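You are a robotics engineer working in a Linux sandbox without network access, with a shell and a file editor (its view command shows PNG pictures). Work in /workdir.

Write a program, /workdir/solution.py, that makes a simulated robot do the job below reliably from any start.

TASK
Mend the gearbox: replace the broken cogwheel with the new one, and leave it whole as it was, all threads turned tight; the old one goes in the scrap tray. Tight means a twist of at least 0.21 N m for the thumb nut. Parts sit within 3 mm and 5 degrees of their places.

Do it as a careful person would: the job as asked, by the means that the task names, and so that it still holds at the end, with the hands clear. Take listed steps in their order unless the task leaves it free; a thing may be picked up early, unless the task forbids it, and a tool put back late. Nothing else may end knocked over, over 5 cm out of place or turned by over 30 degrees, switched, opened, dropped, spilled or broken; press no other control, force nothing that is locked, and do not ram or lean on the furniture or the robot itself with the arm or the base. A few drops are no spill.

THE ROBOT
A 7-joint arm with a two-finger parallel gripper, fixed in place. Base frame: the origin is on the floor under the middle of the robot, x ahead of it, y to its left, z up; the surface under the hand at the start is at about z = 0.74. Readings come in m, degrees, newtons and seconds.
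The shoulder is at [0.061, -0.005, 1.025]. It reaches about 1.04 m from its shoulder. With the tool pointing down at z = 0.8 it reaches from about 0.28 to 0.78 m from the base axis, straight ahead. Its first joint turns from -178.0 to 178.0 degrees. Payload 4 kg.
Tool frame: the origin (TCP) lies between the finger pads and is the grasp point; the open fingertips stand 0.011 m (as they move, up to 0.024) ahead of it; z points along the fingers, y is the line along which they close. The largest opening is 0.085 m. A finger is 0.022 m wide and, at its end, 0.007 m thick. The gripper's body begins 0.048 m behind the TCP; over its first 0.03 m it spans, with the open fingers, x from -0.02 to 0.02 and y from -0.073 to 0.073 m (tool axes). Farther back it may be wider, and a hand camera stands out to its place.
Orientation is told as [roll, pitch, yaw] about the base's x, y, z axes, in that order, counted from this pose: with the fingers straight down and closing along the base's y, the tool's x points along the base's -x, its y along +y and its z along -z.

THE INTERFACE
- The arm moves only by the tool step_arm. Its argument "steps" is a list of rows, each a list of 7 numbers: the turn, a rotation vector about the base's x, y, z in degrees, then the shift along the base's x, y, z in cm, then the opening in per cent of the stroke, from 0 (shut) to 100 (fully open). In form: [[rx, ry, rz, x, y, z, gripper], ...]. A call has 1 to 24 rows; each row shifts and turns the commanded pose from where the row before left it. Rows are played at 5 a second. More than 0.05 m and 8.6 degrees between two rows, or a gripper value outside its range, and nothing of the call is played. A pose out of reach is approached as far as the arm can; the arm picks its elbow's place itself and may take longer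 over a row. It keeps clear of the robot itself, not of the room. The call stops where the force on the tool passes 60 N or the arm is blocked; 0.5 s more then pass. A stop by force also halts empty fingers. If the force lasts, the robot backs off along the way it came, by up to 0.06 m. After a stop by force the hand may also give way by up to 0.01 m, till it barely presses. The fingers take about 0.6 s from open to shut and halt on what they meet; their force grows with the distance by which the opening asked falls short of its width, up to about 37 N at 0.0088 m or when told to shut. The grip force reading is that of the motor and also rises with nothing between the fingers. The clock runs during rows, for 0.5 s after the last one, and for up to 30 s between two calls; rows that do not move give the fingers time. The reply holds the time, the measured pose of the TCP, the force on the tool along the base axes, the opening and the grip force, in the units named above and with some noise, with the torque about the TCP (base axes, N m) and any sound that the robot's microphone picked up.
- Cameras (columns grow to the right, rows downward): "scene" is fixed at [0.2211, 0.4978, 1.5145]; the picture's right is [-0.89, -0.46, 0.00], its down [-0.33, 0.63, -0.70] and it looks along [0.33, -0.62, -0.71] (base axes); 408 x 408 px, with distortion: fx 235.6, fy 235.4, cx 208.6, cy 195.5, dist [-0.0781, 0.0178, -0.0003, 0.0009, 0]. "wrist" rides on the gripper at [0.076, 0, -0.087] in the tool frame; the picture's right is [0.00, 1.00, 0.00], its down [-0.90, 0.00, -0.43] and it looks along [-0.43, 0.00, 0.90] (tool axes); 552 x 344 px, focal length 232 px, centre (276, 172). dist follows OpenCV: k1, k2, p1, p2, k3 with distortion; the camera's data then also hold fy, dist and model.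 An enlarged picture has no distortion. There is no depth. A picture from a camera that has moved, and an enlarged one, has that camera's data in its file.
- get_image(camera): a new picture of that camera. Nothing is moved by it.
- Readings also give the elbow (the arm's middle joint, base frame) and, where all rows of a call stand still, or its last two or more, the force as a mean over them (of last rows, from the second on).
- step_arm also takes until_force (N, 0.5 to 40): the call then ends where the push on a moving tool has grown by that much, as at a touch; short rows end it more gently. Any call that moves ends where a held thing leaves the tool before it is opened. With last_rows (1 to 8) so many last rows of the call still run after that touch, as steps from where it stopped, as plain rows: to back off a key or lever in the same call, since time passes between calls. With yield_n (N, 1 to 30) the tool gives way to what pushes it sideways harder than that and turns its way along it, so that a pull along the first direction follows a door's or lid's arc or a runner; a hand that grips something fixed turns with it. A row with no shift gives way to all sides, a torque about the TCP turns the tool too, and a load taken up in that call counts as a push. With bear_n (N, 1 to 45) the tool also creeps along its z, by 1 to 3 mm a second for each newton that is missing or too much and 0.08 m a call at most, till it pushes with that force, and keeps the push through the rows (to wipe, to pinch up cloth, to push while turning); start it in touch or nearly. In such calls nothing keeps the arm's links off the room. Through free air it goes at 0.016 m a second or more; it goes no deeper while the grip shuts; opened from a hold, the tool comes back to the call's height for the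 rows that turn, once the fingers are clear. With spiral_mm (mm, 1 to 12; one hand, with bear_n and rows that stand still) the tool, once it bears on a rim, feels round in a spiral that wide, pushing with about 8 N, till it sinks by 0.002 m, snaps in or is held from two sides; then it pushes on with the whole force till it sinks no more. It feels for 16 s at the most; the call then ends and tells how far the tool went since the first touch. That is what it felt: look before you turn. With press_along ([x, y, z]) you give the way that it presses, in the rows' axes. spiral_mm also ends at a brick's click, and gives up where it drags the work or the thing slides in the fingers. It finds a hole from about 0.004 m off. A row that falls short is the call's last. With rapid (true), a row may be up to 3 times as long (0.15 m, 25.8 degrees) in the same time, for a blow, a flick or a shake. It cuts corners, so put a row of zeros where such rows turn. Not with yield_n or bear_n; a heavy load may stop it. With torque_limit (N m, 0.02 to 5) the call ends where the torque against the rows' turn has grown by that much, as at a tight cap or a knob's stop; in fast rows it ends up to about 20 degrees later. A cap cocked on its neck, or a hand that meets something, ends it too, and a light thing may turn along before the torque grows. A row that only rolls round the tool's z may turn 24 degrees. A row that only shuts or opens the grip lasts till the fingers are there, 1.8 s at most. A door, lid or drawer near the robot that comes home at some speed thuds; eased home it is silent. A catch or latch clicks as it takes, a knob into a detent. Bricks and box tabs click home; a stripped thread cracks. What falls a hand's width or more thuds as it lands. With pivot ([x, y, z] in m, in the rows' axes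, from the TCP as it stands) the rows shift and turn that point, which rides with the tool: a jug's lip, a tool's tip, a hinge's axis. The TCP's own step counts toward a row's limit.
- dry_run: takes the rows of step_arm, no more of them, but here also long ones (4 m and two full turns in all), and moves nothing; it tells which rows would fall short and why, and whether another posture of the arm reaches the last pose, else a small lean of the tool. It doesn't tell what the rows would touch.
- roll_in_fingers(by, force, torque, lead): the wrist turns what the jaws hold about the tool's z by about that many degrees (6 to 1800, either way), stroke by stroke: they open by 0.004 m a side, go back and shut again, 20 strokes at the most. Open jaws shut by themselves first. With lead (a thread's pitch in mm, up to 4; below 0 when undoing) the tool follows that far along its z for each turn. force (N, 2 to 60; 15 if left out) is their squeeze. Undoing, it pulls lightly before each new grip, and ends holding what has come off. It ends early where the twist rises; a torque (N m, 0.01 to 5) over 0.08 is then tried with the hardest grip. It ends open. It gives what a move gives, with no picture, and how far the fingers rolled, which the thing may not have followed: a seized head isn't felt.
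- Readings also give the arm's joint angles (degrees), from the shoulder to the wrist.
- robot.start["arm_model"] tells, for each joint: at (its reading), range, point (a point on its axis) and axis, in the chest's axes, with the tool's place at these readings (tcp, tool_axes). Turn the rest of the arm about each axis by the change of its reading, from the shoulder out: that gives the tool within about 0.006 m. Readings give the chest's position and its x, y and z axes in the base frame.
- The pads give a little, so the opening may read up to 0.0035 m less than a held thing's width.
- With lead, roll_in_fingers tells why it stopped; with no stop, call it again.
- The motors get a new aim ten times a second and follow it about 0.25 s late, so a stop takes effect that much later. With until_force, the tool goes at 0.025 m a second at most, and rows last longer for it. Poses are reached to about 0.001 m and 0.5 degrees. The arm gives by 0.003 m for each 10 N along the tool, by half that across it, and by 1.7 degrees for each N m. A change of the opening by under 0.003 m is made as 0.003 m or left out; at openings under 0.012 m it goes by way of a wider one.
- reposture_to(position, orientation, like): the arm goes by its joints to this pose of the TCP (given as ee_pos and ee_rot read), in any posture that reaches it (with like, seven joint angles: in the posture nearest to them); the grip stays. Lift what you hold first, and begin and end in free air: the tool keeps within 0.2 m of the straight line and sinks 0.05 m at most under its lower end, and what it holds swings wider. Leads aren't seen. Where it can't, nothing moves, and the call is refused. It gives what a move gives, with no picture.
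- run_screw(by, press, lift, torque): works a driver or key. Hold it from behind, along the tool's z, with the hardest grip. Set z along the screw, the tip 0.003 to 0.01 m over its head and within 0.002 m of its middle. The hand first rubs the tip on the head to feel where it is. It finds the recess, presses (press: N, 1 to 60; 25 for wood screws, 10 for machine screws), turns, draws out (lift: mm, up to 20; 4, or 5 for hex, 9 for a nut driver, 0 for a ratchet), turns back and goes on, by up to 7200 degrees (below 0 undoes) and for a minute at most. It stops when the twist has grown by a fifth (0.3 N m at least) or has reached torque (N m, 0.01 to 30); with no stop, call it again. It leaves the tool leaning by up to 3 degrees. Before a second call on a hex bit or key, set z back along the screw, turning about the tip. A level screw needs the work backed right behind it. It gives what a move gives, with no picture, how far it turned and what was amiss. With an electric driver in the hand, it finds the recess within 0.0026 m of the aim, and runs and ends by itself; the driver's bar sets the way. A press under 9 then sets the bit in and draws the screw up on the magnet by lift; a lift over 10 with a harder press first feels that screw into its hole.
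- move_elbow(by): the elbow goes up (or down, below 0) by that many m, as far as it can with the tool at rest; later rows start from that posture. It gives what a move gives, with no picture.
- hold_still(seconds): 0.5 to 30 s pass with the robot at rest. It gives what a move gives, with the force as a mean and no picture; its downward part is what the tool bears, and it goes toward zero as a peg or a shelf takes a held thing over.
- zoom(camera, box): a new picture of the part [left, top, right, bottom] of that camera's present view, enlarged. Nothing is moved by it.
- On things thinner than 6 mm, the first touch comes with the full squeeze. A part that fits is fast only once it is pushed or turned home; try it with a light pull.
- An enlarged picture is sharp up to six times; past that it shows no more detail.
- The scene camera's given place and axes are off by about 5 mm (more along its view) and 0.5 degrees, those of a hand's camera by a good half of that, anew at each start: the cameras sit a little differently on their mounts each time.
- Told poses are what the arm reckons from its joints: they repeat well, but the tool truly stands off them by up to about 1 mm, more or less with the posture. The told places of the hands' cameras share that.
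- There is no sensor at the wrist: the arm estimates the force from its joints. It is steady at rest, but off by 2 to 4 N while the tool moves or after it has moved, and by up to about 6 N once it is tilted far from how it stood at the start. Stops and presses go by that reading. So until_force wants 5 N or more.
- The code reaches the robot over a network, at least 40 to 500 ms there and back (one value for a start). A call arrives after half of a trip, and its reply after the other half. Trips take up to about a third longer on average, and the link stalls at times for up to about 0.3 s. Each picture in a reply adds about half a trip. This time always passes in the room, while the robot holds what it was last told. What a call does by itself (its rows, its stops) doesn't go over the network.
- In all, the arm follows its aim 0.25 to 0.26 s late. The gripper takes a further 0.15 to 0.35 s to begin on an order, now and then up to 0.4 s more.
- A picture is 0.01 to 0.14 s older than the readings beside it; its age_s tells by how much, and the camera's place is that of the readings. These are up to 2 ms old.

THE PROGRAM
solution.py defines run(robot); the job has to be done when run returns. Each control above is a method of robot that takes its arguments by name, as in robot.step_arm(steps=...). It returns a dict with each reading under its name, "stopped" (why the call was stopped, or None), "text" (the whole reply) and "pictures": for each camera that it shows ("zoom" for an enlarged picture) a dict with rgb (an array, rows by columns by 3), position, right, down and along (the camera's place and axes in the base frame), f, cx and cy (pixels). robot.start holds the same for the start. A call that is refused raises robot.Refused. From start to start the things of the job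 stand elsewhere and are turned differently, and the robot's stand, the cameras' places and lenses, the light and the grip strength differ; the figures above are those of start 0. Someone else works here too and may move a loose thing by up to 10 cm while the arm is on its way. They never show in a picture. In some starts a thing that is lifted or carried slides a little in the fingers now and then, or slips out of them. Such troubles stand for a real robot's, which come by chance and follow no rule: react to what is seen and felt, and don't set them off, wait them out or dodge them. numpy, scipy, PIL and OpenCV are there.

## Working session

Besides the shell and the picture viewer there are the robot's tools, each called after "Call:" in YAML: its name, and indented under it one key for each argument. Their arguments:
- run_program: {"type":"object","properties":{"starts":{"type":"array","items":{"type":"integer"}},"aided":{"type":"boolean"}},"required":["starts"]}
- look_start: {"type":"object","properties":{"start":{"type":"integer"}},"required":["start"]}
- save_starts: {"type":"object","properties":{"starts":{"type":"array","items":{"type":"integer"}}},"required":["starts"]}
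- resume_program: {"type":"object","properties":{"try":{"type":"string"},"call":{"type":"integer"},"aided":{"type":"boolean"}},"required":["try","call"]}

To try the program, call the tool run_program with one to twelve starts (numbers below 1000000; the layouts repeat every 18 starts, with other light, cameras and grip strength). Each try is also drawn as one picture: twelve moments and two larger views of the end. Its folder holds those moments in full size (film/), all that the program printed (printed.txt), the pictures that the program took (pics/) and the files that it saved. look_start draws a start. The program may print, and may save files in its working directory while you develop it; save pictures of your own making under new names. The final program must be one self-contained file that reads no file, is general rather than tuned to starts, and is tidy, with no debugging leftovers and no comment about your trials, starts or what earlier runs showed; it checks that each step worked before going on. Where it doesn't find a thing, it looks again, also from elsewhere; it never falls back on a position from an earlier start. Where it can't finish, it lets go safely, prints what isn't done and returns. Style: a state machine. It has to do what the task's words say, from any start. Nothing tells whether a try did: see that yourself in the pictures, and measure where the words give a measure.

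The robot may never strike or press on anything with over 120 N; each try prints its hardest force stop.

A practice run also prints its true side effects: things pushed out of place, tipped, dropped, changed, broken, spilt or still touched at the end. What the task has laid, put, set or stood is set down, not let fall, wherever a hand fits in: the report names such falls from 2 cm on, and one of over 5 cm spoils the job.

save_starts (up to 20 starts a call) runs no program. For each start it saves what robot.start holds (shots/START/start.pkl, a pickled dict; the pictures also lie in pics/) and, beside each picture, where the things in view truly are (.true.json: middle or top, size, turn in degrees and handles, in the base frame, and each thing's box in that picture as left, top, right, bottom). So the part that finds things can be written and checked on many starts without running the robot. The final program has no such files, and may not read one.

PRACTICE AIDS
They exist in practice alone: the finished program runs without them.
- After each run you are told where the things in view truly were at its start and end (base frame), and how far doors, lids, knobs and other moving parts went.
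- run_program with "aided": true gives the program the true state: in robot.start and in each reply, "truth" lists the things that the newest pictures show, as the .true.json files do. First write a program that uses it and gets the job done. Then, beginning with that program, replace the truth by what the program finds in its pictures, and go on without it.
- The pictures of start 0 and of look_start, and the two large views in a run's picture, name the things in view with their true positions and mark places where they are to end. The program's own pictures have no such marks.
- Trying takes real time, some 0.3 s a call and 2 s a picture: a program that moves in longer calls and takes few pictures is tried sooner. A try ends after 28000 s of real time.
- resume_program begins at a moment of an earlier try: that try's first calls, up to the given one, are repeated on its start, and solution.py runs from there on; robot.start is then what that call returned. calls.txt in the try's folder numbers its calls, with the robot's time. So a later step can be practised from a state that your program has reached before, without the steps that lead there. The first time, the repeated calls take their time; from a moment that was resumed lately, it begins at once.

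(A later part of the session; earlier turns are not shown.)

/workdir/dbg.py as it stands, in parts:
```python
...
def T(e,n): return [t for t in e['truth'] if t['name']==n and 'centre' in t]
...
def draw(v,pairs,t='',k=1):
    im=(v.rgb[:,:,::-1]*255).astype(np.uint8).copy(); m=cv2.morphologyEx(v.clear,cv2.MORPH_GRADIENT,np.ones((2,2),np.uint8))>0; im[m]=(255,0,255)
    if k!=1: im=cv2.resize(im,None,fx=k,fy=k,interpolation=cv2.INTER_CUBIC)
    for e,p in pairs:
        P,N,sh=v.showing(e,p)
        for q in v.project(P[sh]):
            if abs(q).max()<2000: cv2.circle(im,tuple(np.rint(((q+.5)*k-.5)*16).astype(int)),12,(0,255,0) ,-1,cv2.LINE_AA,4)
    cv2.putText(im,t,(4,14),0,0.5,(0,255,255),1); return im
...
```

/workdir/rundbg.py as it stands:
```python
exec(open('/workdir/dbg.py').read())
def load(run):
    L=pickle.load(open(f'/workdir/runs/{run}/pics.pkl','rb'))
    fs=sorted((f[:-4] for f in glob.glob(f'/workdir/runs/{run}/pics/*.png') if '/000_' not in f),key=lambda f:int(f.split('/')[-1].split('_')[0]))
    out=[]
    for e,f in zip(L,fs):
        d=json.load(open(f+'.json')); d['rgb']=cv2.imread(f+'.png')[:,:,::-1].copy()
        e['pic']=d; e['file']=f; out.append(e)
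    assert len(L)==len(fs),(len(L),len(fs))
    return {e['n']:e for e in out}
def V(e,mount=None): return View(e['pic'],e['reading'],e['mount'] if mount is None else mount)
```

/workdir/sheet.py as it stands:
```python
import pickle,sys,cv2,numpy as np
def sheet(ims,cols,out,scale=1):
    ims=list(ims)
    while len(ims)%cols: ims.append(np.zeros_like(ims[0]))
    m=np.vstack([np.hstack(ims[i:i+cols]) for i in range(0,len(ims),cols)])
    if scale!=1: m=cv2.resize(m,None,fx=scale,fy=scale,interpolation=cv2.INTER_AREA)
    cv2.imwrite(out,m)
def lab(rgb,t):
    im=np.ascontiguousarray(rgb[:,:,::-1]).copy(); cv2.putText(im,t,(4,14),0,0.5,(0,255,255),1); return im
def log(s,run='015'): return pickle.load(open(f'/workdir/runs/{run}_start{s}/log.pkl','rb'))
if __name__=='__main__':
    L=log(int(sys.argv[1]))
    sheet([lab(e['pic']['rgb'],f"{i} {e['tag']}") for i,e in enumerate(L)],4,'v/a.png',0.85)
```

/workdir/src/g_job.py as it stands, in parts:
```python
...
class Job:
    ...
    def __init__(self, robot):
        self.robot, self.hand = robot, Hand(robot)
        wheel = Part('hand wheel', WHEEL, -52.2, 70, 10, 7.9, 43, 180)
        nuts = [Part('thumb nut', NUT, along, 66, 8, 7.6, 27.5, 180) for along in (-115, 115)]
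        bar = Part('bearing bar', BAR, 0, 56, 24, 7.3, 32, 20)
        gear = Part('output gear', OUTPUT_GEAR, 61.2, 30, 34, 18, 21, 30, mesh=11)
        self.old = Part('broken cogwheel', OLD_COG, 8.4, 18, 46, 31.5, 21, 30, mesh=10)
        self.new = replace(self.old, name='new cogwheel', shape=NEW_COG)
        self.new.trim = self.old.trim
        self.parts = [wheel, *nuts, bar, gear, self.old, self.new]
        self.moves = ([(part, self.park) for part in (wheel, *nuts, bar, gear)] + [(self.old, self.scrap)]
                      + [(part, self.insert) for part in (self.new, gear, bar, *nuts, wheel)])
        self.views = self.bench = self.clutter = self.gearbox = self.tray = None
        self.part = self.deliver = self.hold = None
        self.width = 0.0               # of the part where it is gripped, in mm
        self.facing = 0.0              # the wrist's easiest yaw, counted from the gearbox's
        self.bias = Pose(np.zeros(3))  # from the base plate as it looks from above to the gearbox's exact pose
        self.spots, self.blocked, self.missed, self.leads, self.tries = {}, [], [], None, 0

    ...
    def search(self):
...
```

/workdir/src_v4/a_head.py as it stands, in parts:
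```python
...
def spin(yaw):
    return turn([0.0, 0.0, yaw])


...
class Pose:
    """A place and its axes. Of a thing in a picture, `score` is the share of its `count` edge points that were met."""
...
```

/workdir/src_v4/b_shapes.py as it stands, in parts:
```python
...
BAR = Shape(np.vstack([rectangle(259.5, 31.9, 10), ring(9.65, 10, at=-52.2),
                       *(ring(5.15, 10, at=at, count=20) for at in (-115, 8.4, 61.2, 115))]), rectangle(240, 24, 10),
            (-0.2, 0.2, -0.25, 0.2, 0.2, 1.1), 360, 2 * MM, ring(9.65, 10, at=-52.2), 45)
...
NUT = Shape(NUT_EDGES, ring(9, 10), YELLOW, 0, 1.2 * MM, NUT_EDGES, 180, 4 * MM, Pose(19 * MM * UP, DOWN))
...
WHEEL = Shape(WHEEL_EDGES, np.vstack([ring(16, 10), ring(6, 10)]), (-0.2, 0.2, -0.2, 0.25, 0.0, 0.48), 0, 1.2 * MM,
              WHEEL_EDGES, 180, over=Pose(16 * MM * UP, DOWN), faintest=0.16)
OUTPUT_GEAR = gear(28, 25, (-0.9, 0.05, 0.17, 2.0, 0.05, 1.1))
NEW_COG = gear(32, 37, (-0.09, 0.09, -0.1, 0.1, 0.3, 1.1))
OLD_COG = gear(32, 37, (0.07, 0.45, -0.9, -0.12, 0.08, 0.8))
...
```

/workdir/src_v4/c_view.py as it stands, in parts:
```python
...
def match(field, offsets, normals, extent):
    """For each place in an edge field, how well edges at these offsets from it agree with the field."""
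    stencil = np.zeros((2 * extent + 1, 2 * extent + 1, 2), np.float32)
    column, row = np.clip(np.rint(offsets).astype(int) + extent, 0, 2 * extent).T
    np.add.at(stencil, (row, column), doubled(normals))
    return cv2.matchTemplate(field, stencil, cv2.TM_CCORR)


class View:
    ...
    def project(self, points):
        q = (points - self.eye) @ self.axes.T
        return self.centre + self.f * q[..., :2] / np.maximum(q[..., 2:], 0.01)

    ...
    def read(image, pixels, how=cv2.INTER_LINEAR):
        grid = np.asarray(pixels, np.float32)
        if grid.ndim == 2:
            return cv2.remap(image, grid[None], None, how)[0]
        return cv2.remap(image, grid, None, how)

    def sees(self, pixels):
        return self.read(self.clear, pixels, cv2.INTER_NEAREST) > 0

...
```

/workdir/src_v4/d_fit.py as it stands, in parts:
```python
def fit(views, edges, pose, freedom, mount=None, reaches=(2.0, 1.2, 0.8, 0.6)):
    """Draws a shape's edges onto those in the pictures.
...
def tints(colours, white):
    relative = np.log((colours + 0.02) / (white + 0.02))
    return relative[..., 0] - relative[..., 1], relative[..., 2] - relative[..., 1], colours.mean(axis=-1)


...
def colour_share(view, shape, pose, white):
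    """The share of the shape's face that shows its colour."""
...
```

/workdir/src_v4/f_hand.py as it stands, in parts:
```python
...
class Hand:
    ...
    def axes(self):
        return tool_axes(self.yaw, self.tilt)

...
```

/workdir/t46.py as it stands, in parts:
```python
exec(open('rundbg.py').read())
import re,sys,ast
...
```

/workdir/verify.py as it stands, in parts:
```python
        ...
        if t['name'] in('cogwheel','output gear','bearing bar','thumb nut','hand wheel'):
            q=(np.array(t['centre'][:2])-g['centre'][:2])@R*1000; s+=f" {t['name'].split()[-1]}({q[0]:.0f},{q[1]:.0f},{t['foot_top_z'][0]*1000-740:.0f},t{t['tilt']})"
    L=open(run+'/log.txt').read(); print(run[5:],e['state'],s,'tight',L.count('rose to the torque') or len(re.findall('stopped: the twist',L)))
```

View /workdir/runs/035_start208/film.png

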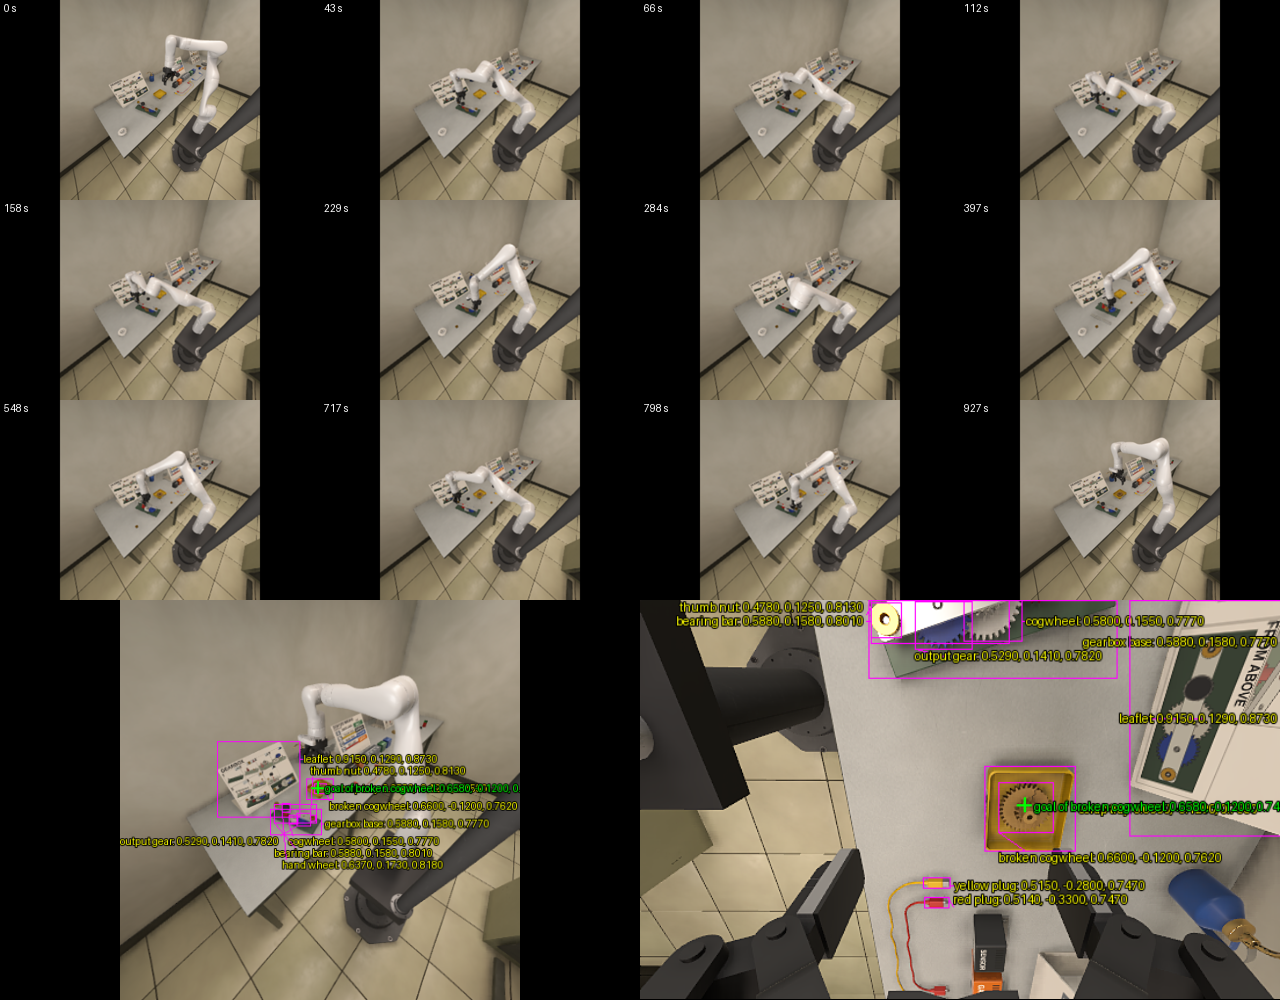

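```bash
cd /workdir && ls runs/035_start200 runs/035_start200/film && for r in runs/035_*; do echo $r $(ls $r/pics/*.png | wc -l) $(ls $r/pics/*.png | tail -1); done; head -5 runs/035_start200/calls.txt; cmp solution.py runs/035_start200/solution.py && echo same
```

```text
runs/035_start200:
calls.txt
film
film.png
pics
printed.txt
solution.py

runs/035_start200/film:
00_0s.png
01_43s.png
02_93s.png
03_136s.png
04_192s.png
05_275s.png
06_425s.png
07_588s.png
08_745s.png
09_870s.png
10_1073s.png
11_1216s.png
runs/035_start200 101 runs/035_start200/pics/736_wrist.png
runs/035_start201 79 runs/035_start201/pics/628_wrist.png
runs/035_start202 89 runs/035_start202/pics/664_wrist.png
runs/035_start203 107 runs/035_start203/pics/728_wrist.png
runs/035_start204 71 runs/035_start204/pics/588_wrist.png
runs/035_start205 71 runs/035_start205/pics/586_wrist.png
runs/035_start206 81 runs/035_start206/pics/641_wrist.png
runs/035_start207 71 runs/035_start207/pics/581_wrist.png
runs/035_start208 71 runs/035_start208/pics/587_wrist.png
runs/035_start209 80 runs/035_start209/pics/625_wrist.png
runs/035_start210 71 runs/035_start210/pics/585_wrist.png
runs/035_start211 91 runs/035_start211/pics/650_wrist.png
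1 10.1 s reposture_to
2 11.1 s step_arm
3 11.2 s get_image
4 13.8 s step_arm
5 13.9 s get_image
same
```

```bash
cd /workdir && python3 - <<'E'
import cv2,glob,numpy as np
ims=[]
for r in sorted(glob.glob('runs/035_*')):
    f=sorted(glob.glob(r+'/pics/*.png'),key=lambda f:int(f.split('/')[-1].split('_')[0]))[-1]
    im=cv2.imread(f)[10:190,100:450]; im=cv2.resize(im,None,fx=1.4,fy=1.4,interpolation=cv2.INTER_CUBIC); cv2.putText(im,r[-3:],(4,18),0,0.6,(0,0,255),2); ims.append(im)
cv2.imwrite('v/final.png',np.vstack([np.hstack(ims[i:i+3]) for i in range(0,12,3)]))
E
```

```text
(no output)
```

View /workdir/v/final.png

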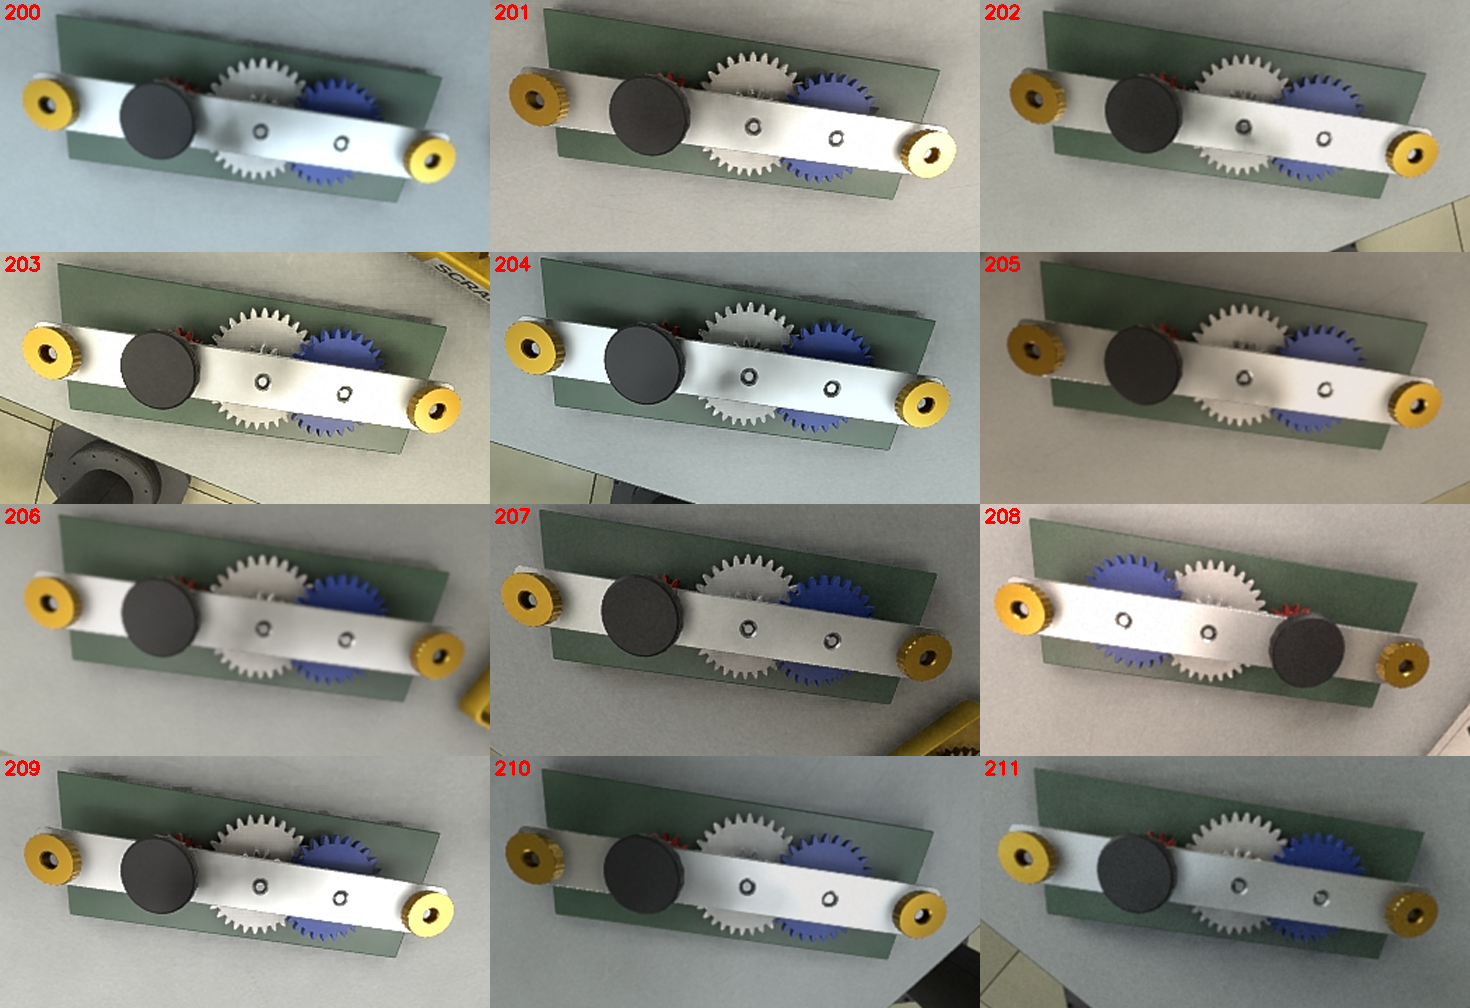

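```bash
cd /workdir && cat > t50.py <<'E'
import cv2,glob,json,sys,numpy as np
def seq(r):
    fs=sorted(glob.glob(r+'/pics/*.png'),key=lambda f:int(f.split('/')[-1].split('_')[0]))
    return [(f,json.load(open(f+'.json'))) for f in fs if '/000_' not in f]
if __name__=='__main__':
  for r in sorted(glob.glob('runs/035_*')):
    S=seq(r); s=''
    for f,d in S:
        z=d['position'][2]; n=int(f.split('/')[-1].split('_')[0]); zoom='zoom' in f
        c='S' if abs(z-0.9865)<0.002 else 'A' if abs(z-1.0165)<0.002 else 'O' if z>1.1 else '.'
        s+=(f'[{n}]' if c=='S' and s[-1:] not in 'Ss' else '')+(c.lower() if zoom else c)
    print(r[-3:],s)
E
python3 t50.py
```

```text
Traceback (most recent call last):
  File "/workdir/t50.py", line 7, in <module>
    S=seq(r); s=''
  File "/workdir/t50.py", line 4, in seq
    return [(f,json.load(open(f+'.json'))) for f in fs if '/000_' not in f]
                         ~~~~^^^^^^^^^^^
FileNotFoundError: [Errno 2] No such file or directory: 'runs/035_start200/pics/004_wrist.png.json'
```

```bash
cd /workdir && ls runs/035_start200/pics | head -8; sed -i "s/open(f+'.json')/open(f[:-4]+'.json')/" t50.py && python3 t50.py
```

```text
000_scene.json
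000_scene.png
000_wrist.json
000_wrist.png
004_wrist.json
004_wrist.png
006_wrist.json
006_wrist.png
200 OOOO...A........A..A[217]SSSSssssA[265]SSSSssss.[313]ssssA....................A[453]SSSSssss............A.....A.......A
201 OOOO...A........A....A................................A..A[497]SSSSssss..A.......A
202 OOOO...A........A..A[220]SSSSssssA[258]SSSSssss..A................................A.....A.......A
203 OOOO...A........A....A..............................A[412]SSSSssssA[447]SSSSssssA[481]SSSSssss..A...A[596]SSSSssss..A.......A
204 OOOO...A........A....A................................A.....A.......A
205 OOOO...A........A....A................................A.....A.......A
206 OOOO...A........A....A...........[308]s....................A.....A...A[579]SSSSs..[599]s.....A
207 OOOO...A........A....A................................A.....A.......A
208 OOOO...A........A....A................................A.....A.......A
209 OOOO...A........A....A.........................A[390]SSSSSSSS.......A.....A.......A
210 OOOO...A........A....A................................A.....A.......A
211 OOOO...A........A....A..........A[296]SSSSssss........................A...A[521]SSSSssss..A.......A
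```

```bash
cd /workdir && cat > t51.py <<'E'
from t50 import *
rows=[]
ev=[('200',217),('200',265),('200',453),('201',497),('202',220),('202',258),('203',412),('203',447),('203',481),('203',596),('206',579),('209',390),('211',296),('211',521)]
for k,n in ev:
    S=seq('runs/035_start'+k); N=[int(f.split('/')[-1].split('_')[0]) for f,_ in S]; i=N.index(n); row=[]
    for j in (i-4,i-3,i-2,i-1,i+1,i+5):
        im=cv2.resize(cv2.imread(S[j][0]),(276,172),interpolation=cv2.INTER_AREA); cv2.putText(im,f'{k}:{N[j]}',(4,14),0,0.5,(0,0,255),1); row.append(im)
    rows.append(np.hstack(row))
cv2.imwrite('v/a.png',np.vstack(rows[:7])); cv2.imwrite('v/b.png',np.vstack(rows[7:]))
E
python3 t51.py
```

```text
(no output)
```

View /workdir/v/a.png

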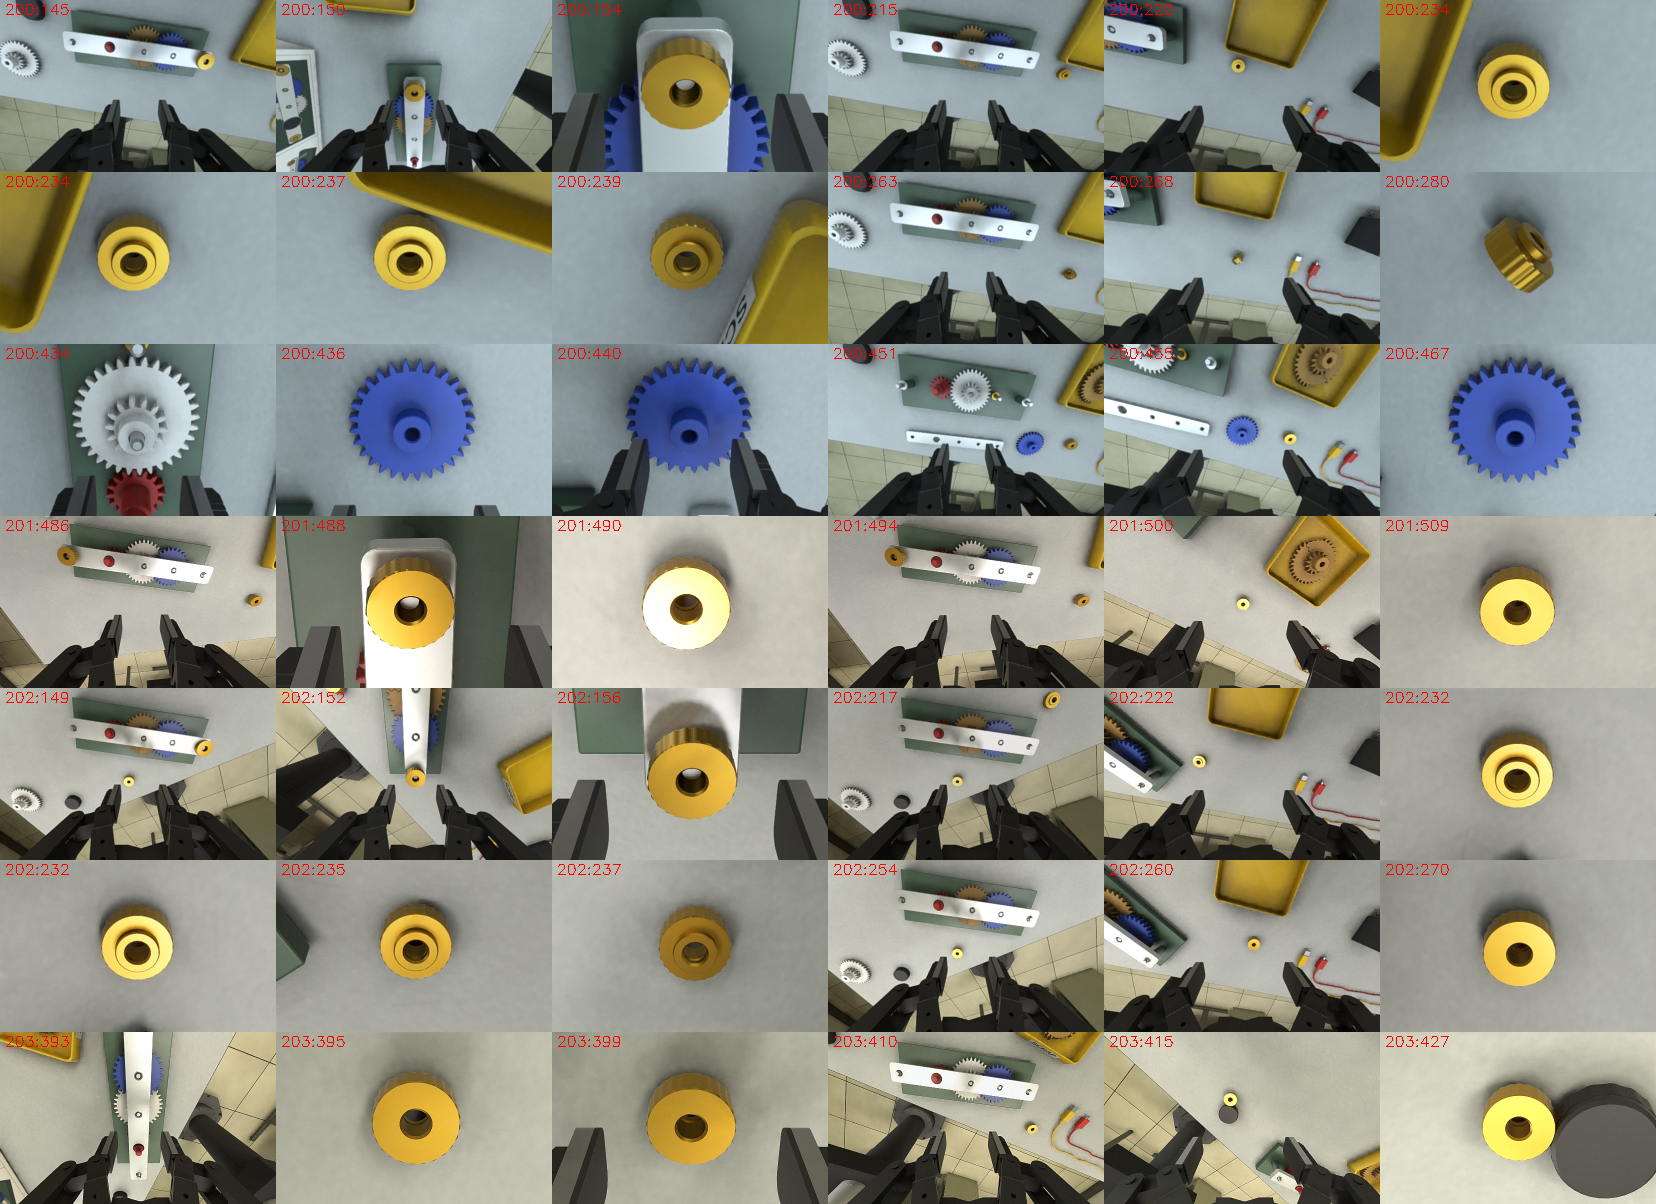

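View /workdir/v/b.png

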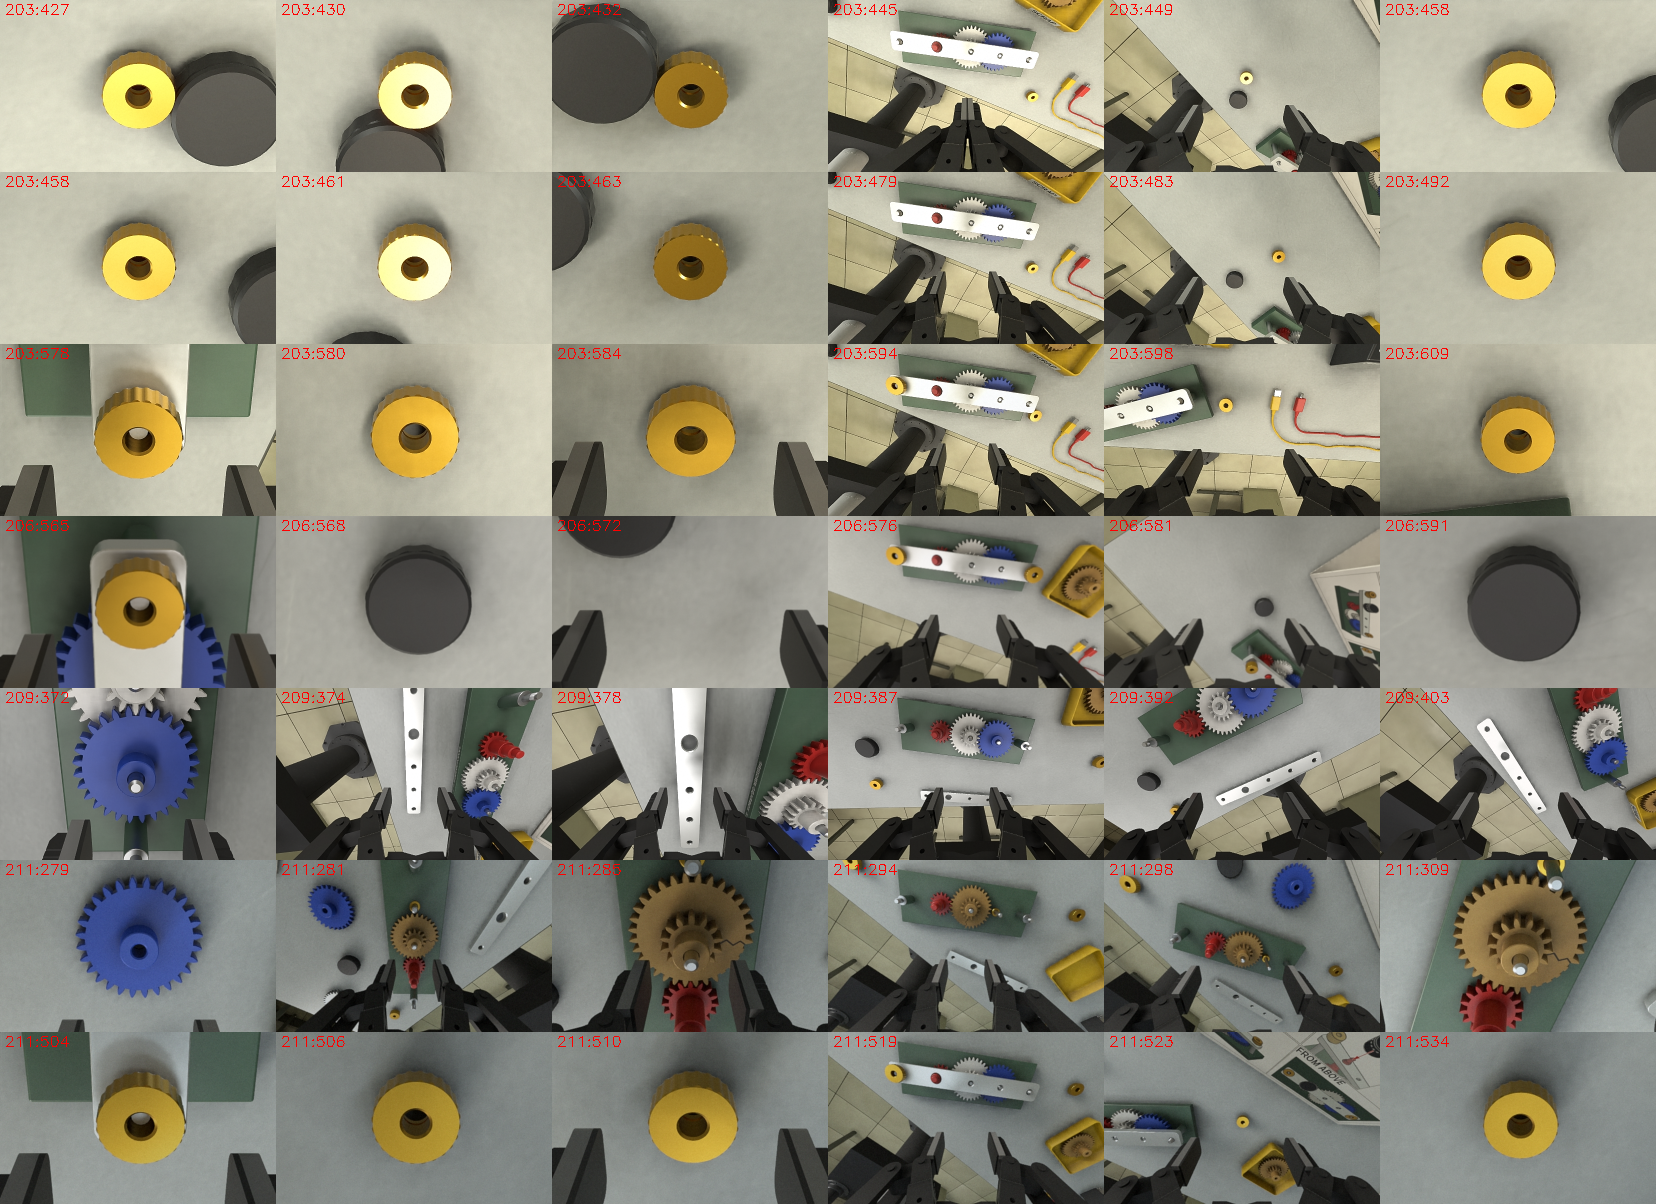

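```bash
cd /workdir && cat > t52.py <<'E'
exec(open('dbg.py').read())
from t50 import seq
def view(f,d,width=0.0475):
    d=dict(d); d['rgb']=cv2.imread(f)[:,:,::-1].copy(); return d
S=seq('runs/035_start201'); D={int(f.split('/')[-1].split('_')[0]):(f,d) for f,d in S}
print(D[490][1]); 
im=cv2.imread(D[490][0])[:,:,::-1]; print(im.shape, im[172+40,276-50],im[172,276-60],im[172-40,276],im[172+50,276+40], 'table',im[30,30])
E
python3 t52.py; python3 - <<'E'
import glob,re,collections
# how often a look at a nut gave nothing in the logged runs
n=collections.Counter()
for f in sorted(glob.glob('/workdir/runs/03[0-4]_*/log.txt')+glob.glob('/workdir/runs/025_*/log.txt')):
    st=''
    for l in open(f):
        if l.startswith('=='): st=l.strip()
        if 'locate None' in l or 'hold False' in l: print(f.split('/')[-2],st,l.strip()[:40])
E
```

```text
{'position': [0.5882, -0.0345, 0.9587], 'right': [0.9557, -0.2943, -0.0026], 'down': [-0.2646, -0.8634, 0.4295], 'along': [-0.1286, -0.4098, -0.9031], 'f': 1361.1, 'cx': 250.4, 'cy': 309.3, 'age_s': 0.047}
(344, 552, 3) [255 255 255] [255 254 250] [255 255 197] [255 255 207] table [221 218 205]
025_start108 == approach thumb nut 778.6 call 404 locate None
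025_start113 == grasp thumb nut 845.0 call 437 locate None
030_start128 == grasp hand wheel 1048.4 call 565 locate None
031_start165 == grasp output gear 565.9 call 311 locate None
033_start25 == grasp output gear 610.1 call 343 locate None
033_start32 == grasp output gear 555.5 call 342 locate None
034_start139 == grasp output gear 536.5 call 333 locate None
```

```bash
cd /workdir && cat > t53.py <<'E'
exec(open('rundbg.py').read())
import os
rows=[]
for r in sorted(glob.glob('runs/03[014]_*')+glob.glob('runs/025_*')):
    run=os.path.basename(r)
    try: P=load(run)
    except Exception as ex: print(run,'skip',repr(ex)[:60]); continue
    for e in P.values():
        if e['kind']!='zoom' or e['part']!='thumb nut' or e['state']=='search' or not e['truth']: continue
        v=V(e); ts=[t for t in T(e,'thumb nut') if abs(t['tilt'])<8]
        if not ts: continue
        ps=[Pose(np.array(t['centre'])-[0,0,0.0075]) for t in ts]
        p=min(ps,key=lambda p:np.linalg.norm(v.project(p.at)-[276,172]))
        px=v.project(p.at+NUT.face[:,:3]); px=px[v.sees(px)]
        if len(px)<10: continue
        c=v.read(v.smooth,px); rows.append((colour_share(v,NUT,p,e['white']),float(np.mean(c[:,1]>0.97)),run,e['n'],e['state'],e,p))
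print(len(rows)); rows.sort(key=lambda r:r[0]); ims=[]
for sh,cl,run,n,st,e,p in rows[:12]:
    v=V(e); f=fit([v],NUT.edges,p,[5,5,2,0,0,0],reaches=(2,1.2,.8,.6)); print('%.2f clip %.2f'%(sh,cl),run,n,st,'score %.2f'%f.score)
rows.sort(key=lambda r:-r[1]); print()
for sh,cl,run,n,st,e,p in rows[:12]:
    v=V(e); f=fit([v],NUT.edges,p,[5,5,2,0,0,0],reaches=(2,1.2,.8,.6)); print('%.2f clip %.2f'%(sh,cl),run,n,st,'score %.2f'%f.score)
    ims.append(cv2.resize(draw(v,[],f'{run} {n} {st}'),(368,229)))
cv2.imwrite('v/a.png',np.vstack([np.hstack(ims[i:i+4]) for i in (0,4,8)]))
E
python3 t53.py
```

```text
546
0.20 clip 0.03 025_start108 407 approach score 0.95
0.47 clip 0.70 025_start112 423 approach score 0.95
0.65 clip 0.85 025_start108 339 grasp score 1.00
0.68 clip 1.00 030_start130 520 approach score 0.98
0.72 clip 0.88 025_start108 496 release score 0.99
0.72 clip 0.00 034_start132 180 park score 0.90
0.75 clip 0.42 025_start117 440 approach score 0.98
0.88 clip 0.00 025_start108 113 grasp score 0.97
0.93 clip 0.53 034_start132 422 approach score 1.00
0.95 clip 0.00 025_start118 347 insert score 0.98
0.95 clip 0.00 025_start118 422 insert score 0.98
0.95 clip 0.00 030_start120 426 insert score 0.95

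0.68 clip 1.00 030_start130 520 approach score 0.98
1.00 clip 1.00 034_start138 303 park score 0.98
0.72 clip 0.88 025_start108 496 release score 0.99
0.65 clip 0.85 025_start108 339 grasp score 1.00
0.47 clip 0.70 025_start112 423 approach score 0.95
1.00 clip 0.68 025_start118 334 approach score 0.99
1.00 clip 0.65 025_start108 46 grasp score 0.96
1.00 clip 0.65 025_start119 416 approach score 0.98
0.93 clip 0.53 034_start132 422 approach score 1.00
1.00 clip 0.45 025_start119 119 grasp score 0.99
0.75 clip 0.42 025_start117 440 approach score 0.98
1.00 clip 0.42 025_start119 420 grasp score 0.98
```

View /workdir/v/a.png

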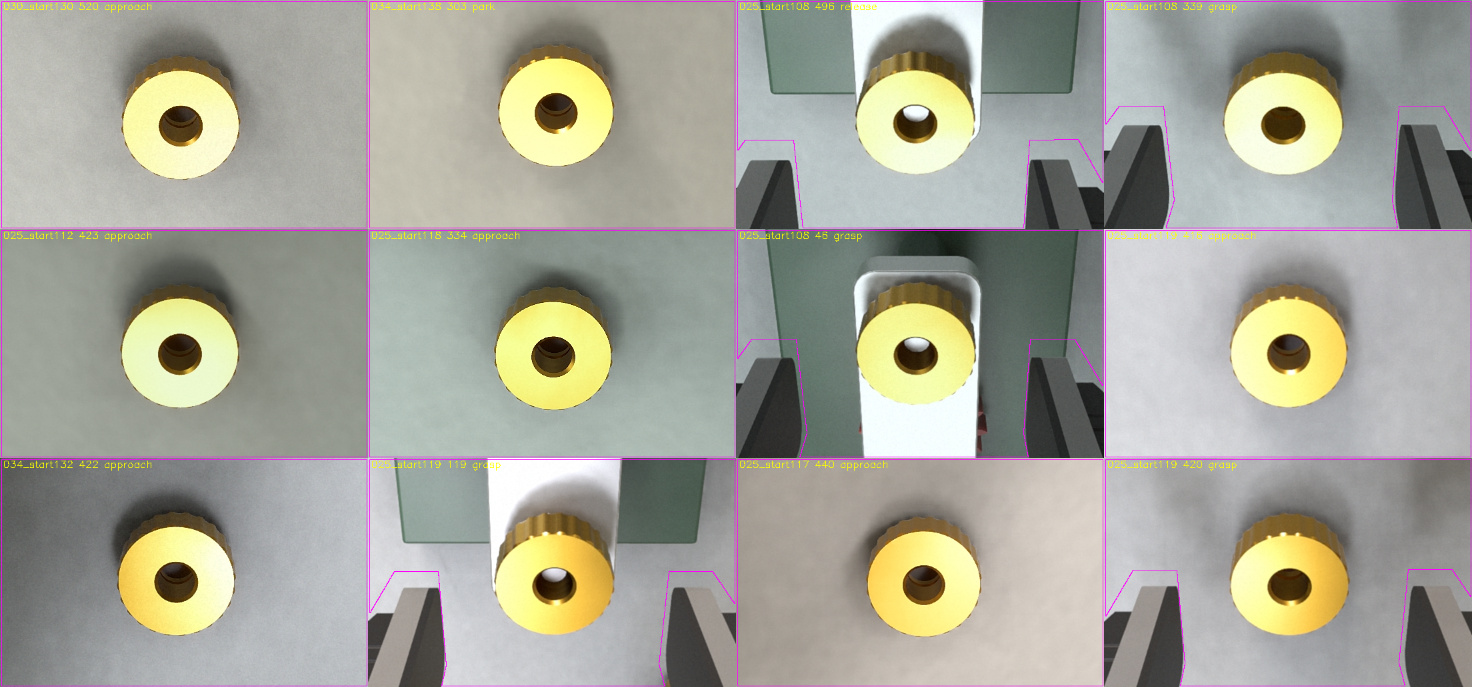

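```bash
cd /workdir && cat > t54.py <<'E'
exec(open('rundbg.py').read())
import os,collections
SH={'thumb nut':NUT,'hand wheel':WHEEL,'bearing bar':BAR,'output gear':OUTPUT_GEAR,'new cogwheel':NEW_COG,'broken cogwheel':OLD_COG}
R=collections.defaultdict(list)
for r in sorted(glob.glob('runs/03[014]_*')+glob.glob('runs/025_*')):
    run=os.path.basename(r); P=load(run)
    for e in P.values():
        if e['part'] not in SH or e['state'] in('search','inspect') or not e['truth']: continue
        sh=SH[e['part']]
        if e['kind']!='zoom' and sh is not BAR: continue
        if abs(e['reading']['ee_pos'][2]-0.93)<0.003: continue
        v=V(e); ts=[t for t in T(e,e['part'].replace('new ','')) if abs(t['tilt'])<5]
        if not ts: continue
        ps=[Pose([*t['centre'][:2],t['foot_top_z'][0]],spin(t['yaw'])) for t in ts]
        p=min(ps,key=lambda p:np.linalg.norm(v.project(p.at)-[276,172]))
        px=v.project(p.at+sh.face[:,:3]@p.axes.T); px=px[v.sees(px)]
        if len(px)<0.2*len(sh.face): continue
        c=np.median(np.stack(tints(v.read(v.smooth,px),e['white']),-1),axis=0)
        R[e['part']].append((round(colour_share(v,sh,p,e['white']),2),run,e['n'],e['state'],c))
for k,rows in R.items():
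    rows.sort(key=lambda r:r[0]); C=np.array([r[4] for r in rows]); print(k,len(rows),'bounds',SH[k].colour,'\n   min',C.min(0).round(2),'max',C.max(0).round(2))
    for r in rows[:4]: print('    ',r[:4],r[4].round(2))
E
python3 t54.py; python3 - <<'E'
import glob,re,collections,numpy as np
R=collections.defaultdict(list)
for f in sorted(glob.glob('/workdir/runs/03[014]_*/log.txt')+glob.glob('/workdir/runs/025_*/log.txt')):
    st=''
    for l in open(f):
        if l.startswith('=='): st=re.match(r'== (\w+) (\D+)',l); st=st and (st.group(2).strip(),st.group(1))
        m=re.search(r"locate \(.*'s', ([\d.]+)\)",l) or re.search(r'hold True.* s([\d.]+)',l)
        if m and st: R[st].append(float(m.group(1)))
for k in sorted(R): print(k,len(R[k]),np.sort(R[k])[:4],np.median(R[k]))
E
```

```text
hand wheel 260 bounds (-0.2, 0.2, -0.2, 0.25, 0.0, 0.48) 
   min [-0.03 -0.03  0.07] max [0.04 0.05 0.35]
     (1.0, '025_start108', 22, 'grasp') [0.   0.03 0.33]
     (1.0, '025_start108', 30, 'park') [0.   0.03 0.27]
     (1.0, '025_start108', 40, 'park') [-0.    0.03  0.32]
     (1.0, '025_start108', 498, 'approach') [-0.    0.03  0.34]
thumb nut 544 bounds (-0.05, 0.45, -2.5, -0.2, 0.1, 1.1) 
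   min [-0.04 -1.39  0.11] max [ 0.31 -0.09  0.92]
     (0.17, '025_start108', 407, 'approach') [-0.   -0.09  0.92]
     (0.5, '025_start112', 423, 'approach') [-0.01 -0.19  0.88]
     (0.62, '025_start108', 339, 'grasp') [ 0.02 -0.23  0.91]
     (0.65, '034_start132', 180, 'park') [ 0.3  -1.3   0.11]
bearing bar 375 bounds (-0.2, 0.2, -0.25, 0.2, 0.2, 1.1) 
   min [-0.06 -0.03  0.48] max [0.04 0.06 1.  ]
     (0.96, '025_start118', 193, 'park') [-0.02  0.    0.51]
     (0.96, '034_start133', 353, 'insert') [-0.03  0.02  0.52]
     (0.98, '034_start133', 354, 'insert') [-0.03  0.02  0.57]
     (0.98, '034_start136', 208, 'park') [-0.02  0.01  0.53]
output gear 278 bounds (-0.9, 0.05, 0.17, 2.0, 0.05, 1.1) 
   min [-0.34  0.47  0.19] max [-0.11  0.76  0.61]
     (1.0, '025_start108', 212, 'grasp') [-0.13  0.48  0.56]
     (1.0, '025_start108', 221, 'park') [-0.15  0.54  0.41]
     (1.0, '025_start108', 231, 'park') [-0.14  0.49  0.6 ]
     (1.0, '025_start108', 287, 'approach') [-0.14  0.49  0.61]
broken cogwheel 70 bounds (0.07, 0.45, -0.9, -0.12, 0.08, 0.8) 
   min [ 0.2  -0.46  0.23] max [ 0.25 -0.38  0.51]
     (0.97, '025_start114', 313, 'grasp') [ 0.24 -0.42  0.34]
     (0.97, '025_start116', 264, 'grasp') [ 0.24 -0.42  0.38]
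     (1.0, '025_start108', 238, 'grasp') [ 0.2  -0.38  0.51]
     (1.0, '025_start108', 248, 'scrap') [ 0.23 -0.42  0.37]
new cogwheel 154 bounds (-0.09, 0.09, -0.1, 0.1, 0.3, 1.1) 
   min [-0.02 -0.03  0.47] max [0.03 0.02 0.97]
     (0.8, '025_start115', 265, 'insert') [-0.02  0.    0.6 ]
     (0.83, '034_start133', 294, 'insert') [-0.01  0.    0.62]
     (0.9, '030_start126', 275, 'insert') [0.01 0.   0.62]
     (0.97, '030_start120', 277, 'insert') [ 0.01 -0.02  0.69]
('None', 'calibrate') 29 [0.54 0.55 0.66 0.68] 0.79
('bearing bar', 'approach') 49 [0.66 0.73 0.73 0.73] 0.88
('bearing bar', 'give_up') 2 [0.8  0.88] 0.8400000000000001
('bearing bar', 'grasp') 88 [0.68 0.74 0.8  0.81] 0.91
('bearing bar', 'insert') 37 [0.71 0.83 0.84 0.84] 0.89
('bearing bar', 'park') 76 [0.65 0.71 0.72 0.72] 0.83
('bearing bar', 'regrip') 22 [0.78 0.78 0.79 0.79] 0.835
('bearing bar', 'release') 37 [0.71 0.79 0.81 0.83] 0.88
('broken cogwheel', 'grasp') 38 [0.73 0.75 0.75 0.76] 0.82
('broken cogwheel', 'scrap') 164 [0.53 0.55 0.55 0.57] 0.84
('hand wheel', 'approach') 36 [0.84 0.84 0.84 0.86] 0.92
('hand wheel', 'grasp') 74 [0.68 0.74 0.76 0.76] 0.91
('hand wheel', 'insert') 37 [0.65 0.74 0.78 0.78] 0.9
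('hand wheel', 'inspect') 72 [0.63 0.63 0.63 0.64] 0.78
('hand wheel', 'park') 76 [0.7  0.77 0.79 0.81] 0.92
('hand wheel', 'release') 37 [0.76 0.76 0.77 0.78] 0.9
('new cogwheel', 'approach') 39 [0.81 0.82 0.84 0.85] 0.95
('new cogwheel', 'grasp') 39 [0.04 0.13 0.17 0.82] 0.92
('new cogwheel', 'insert') 38 [0.81 0.83 0.83 0.85] 0.905
('new cogwheel', 'regrip') 2 [0.91 0.94] 0.925
('new cogwheel', 'release') 38 [0.69 0.8  0.81 0.82] 0.86
('output gear', 'approach') 39 [0.86 0.86 0.9  0.92] 0.95
('output gear', 'grasp') 76 [0.67 0.76 0.76 0.77] 0.87
('output gear', 'insert') 45 [0.78 0.82 0.84 0.84] 0.87
('output gear', 'park') 76 [0.81 0.82 0.82 0.84] 0.925
('output gear', 'regrip') 2 [0.93 0.96] 0.9450000000000001
('output gear', 'release') 38 [0.78 0.8  0.82 0.82] 0.88
('thumb nut', 'approach') 74 [0.87 0.88 0.93 0.93] 0.96
('thumb nut', 'grasp') 149 [0.81 0.85 0.86 0.87] 0.97
('thumb nut', 'insert') 76 [0.87 0.87 0.9  0.91] 0.98
('thumb nut', 'park') 150 [0.85 0.88 0.88 0.89] 0.95
('thumb nut', 'regrip') 2 [0.91 0.98] 0.9450000000000001
('thumb nut', 'release') 74 [0.88 0.91 0.91 0.91] 0.97
```

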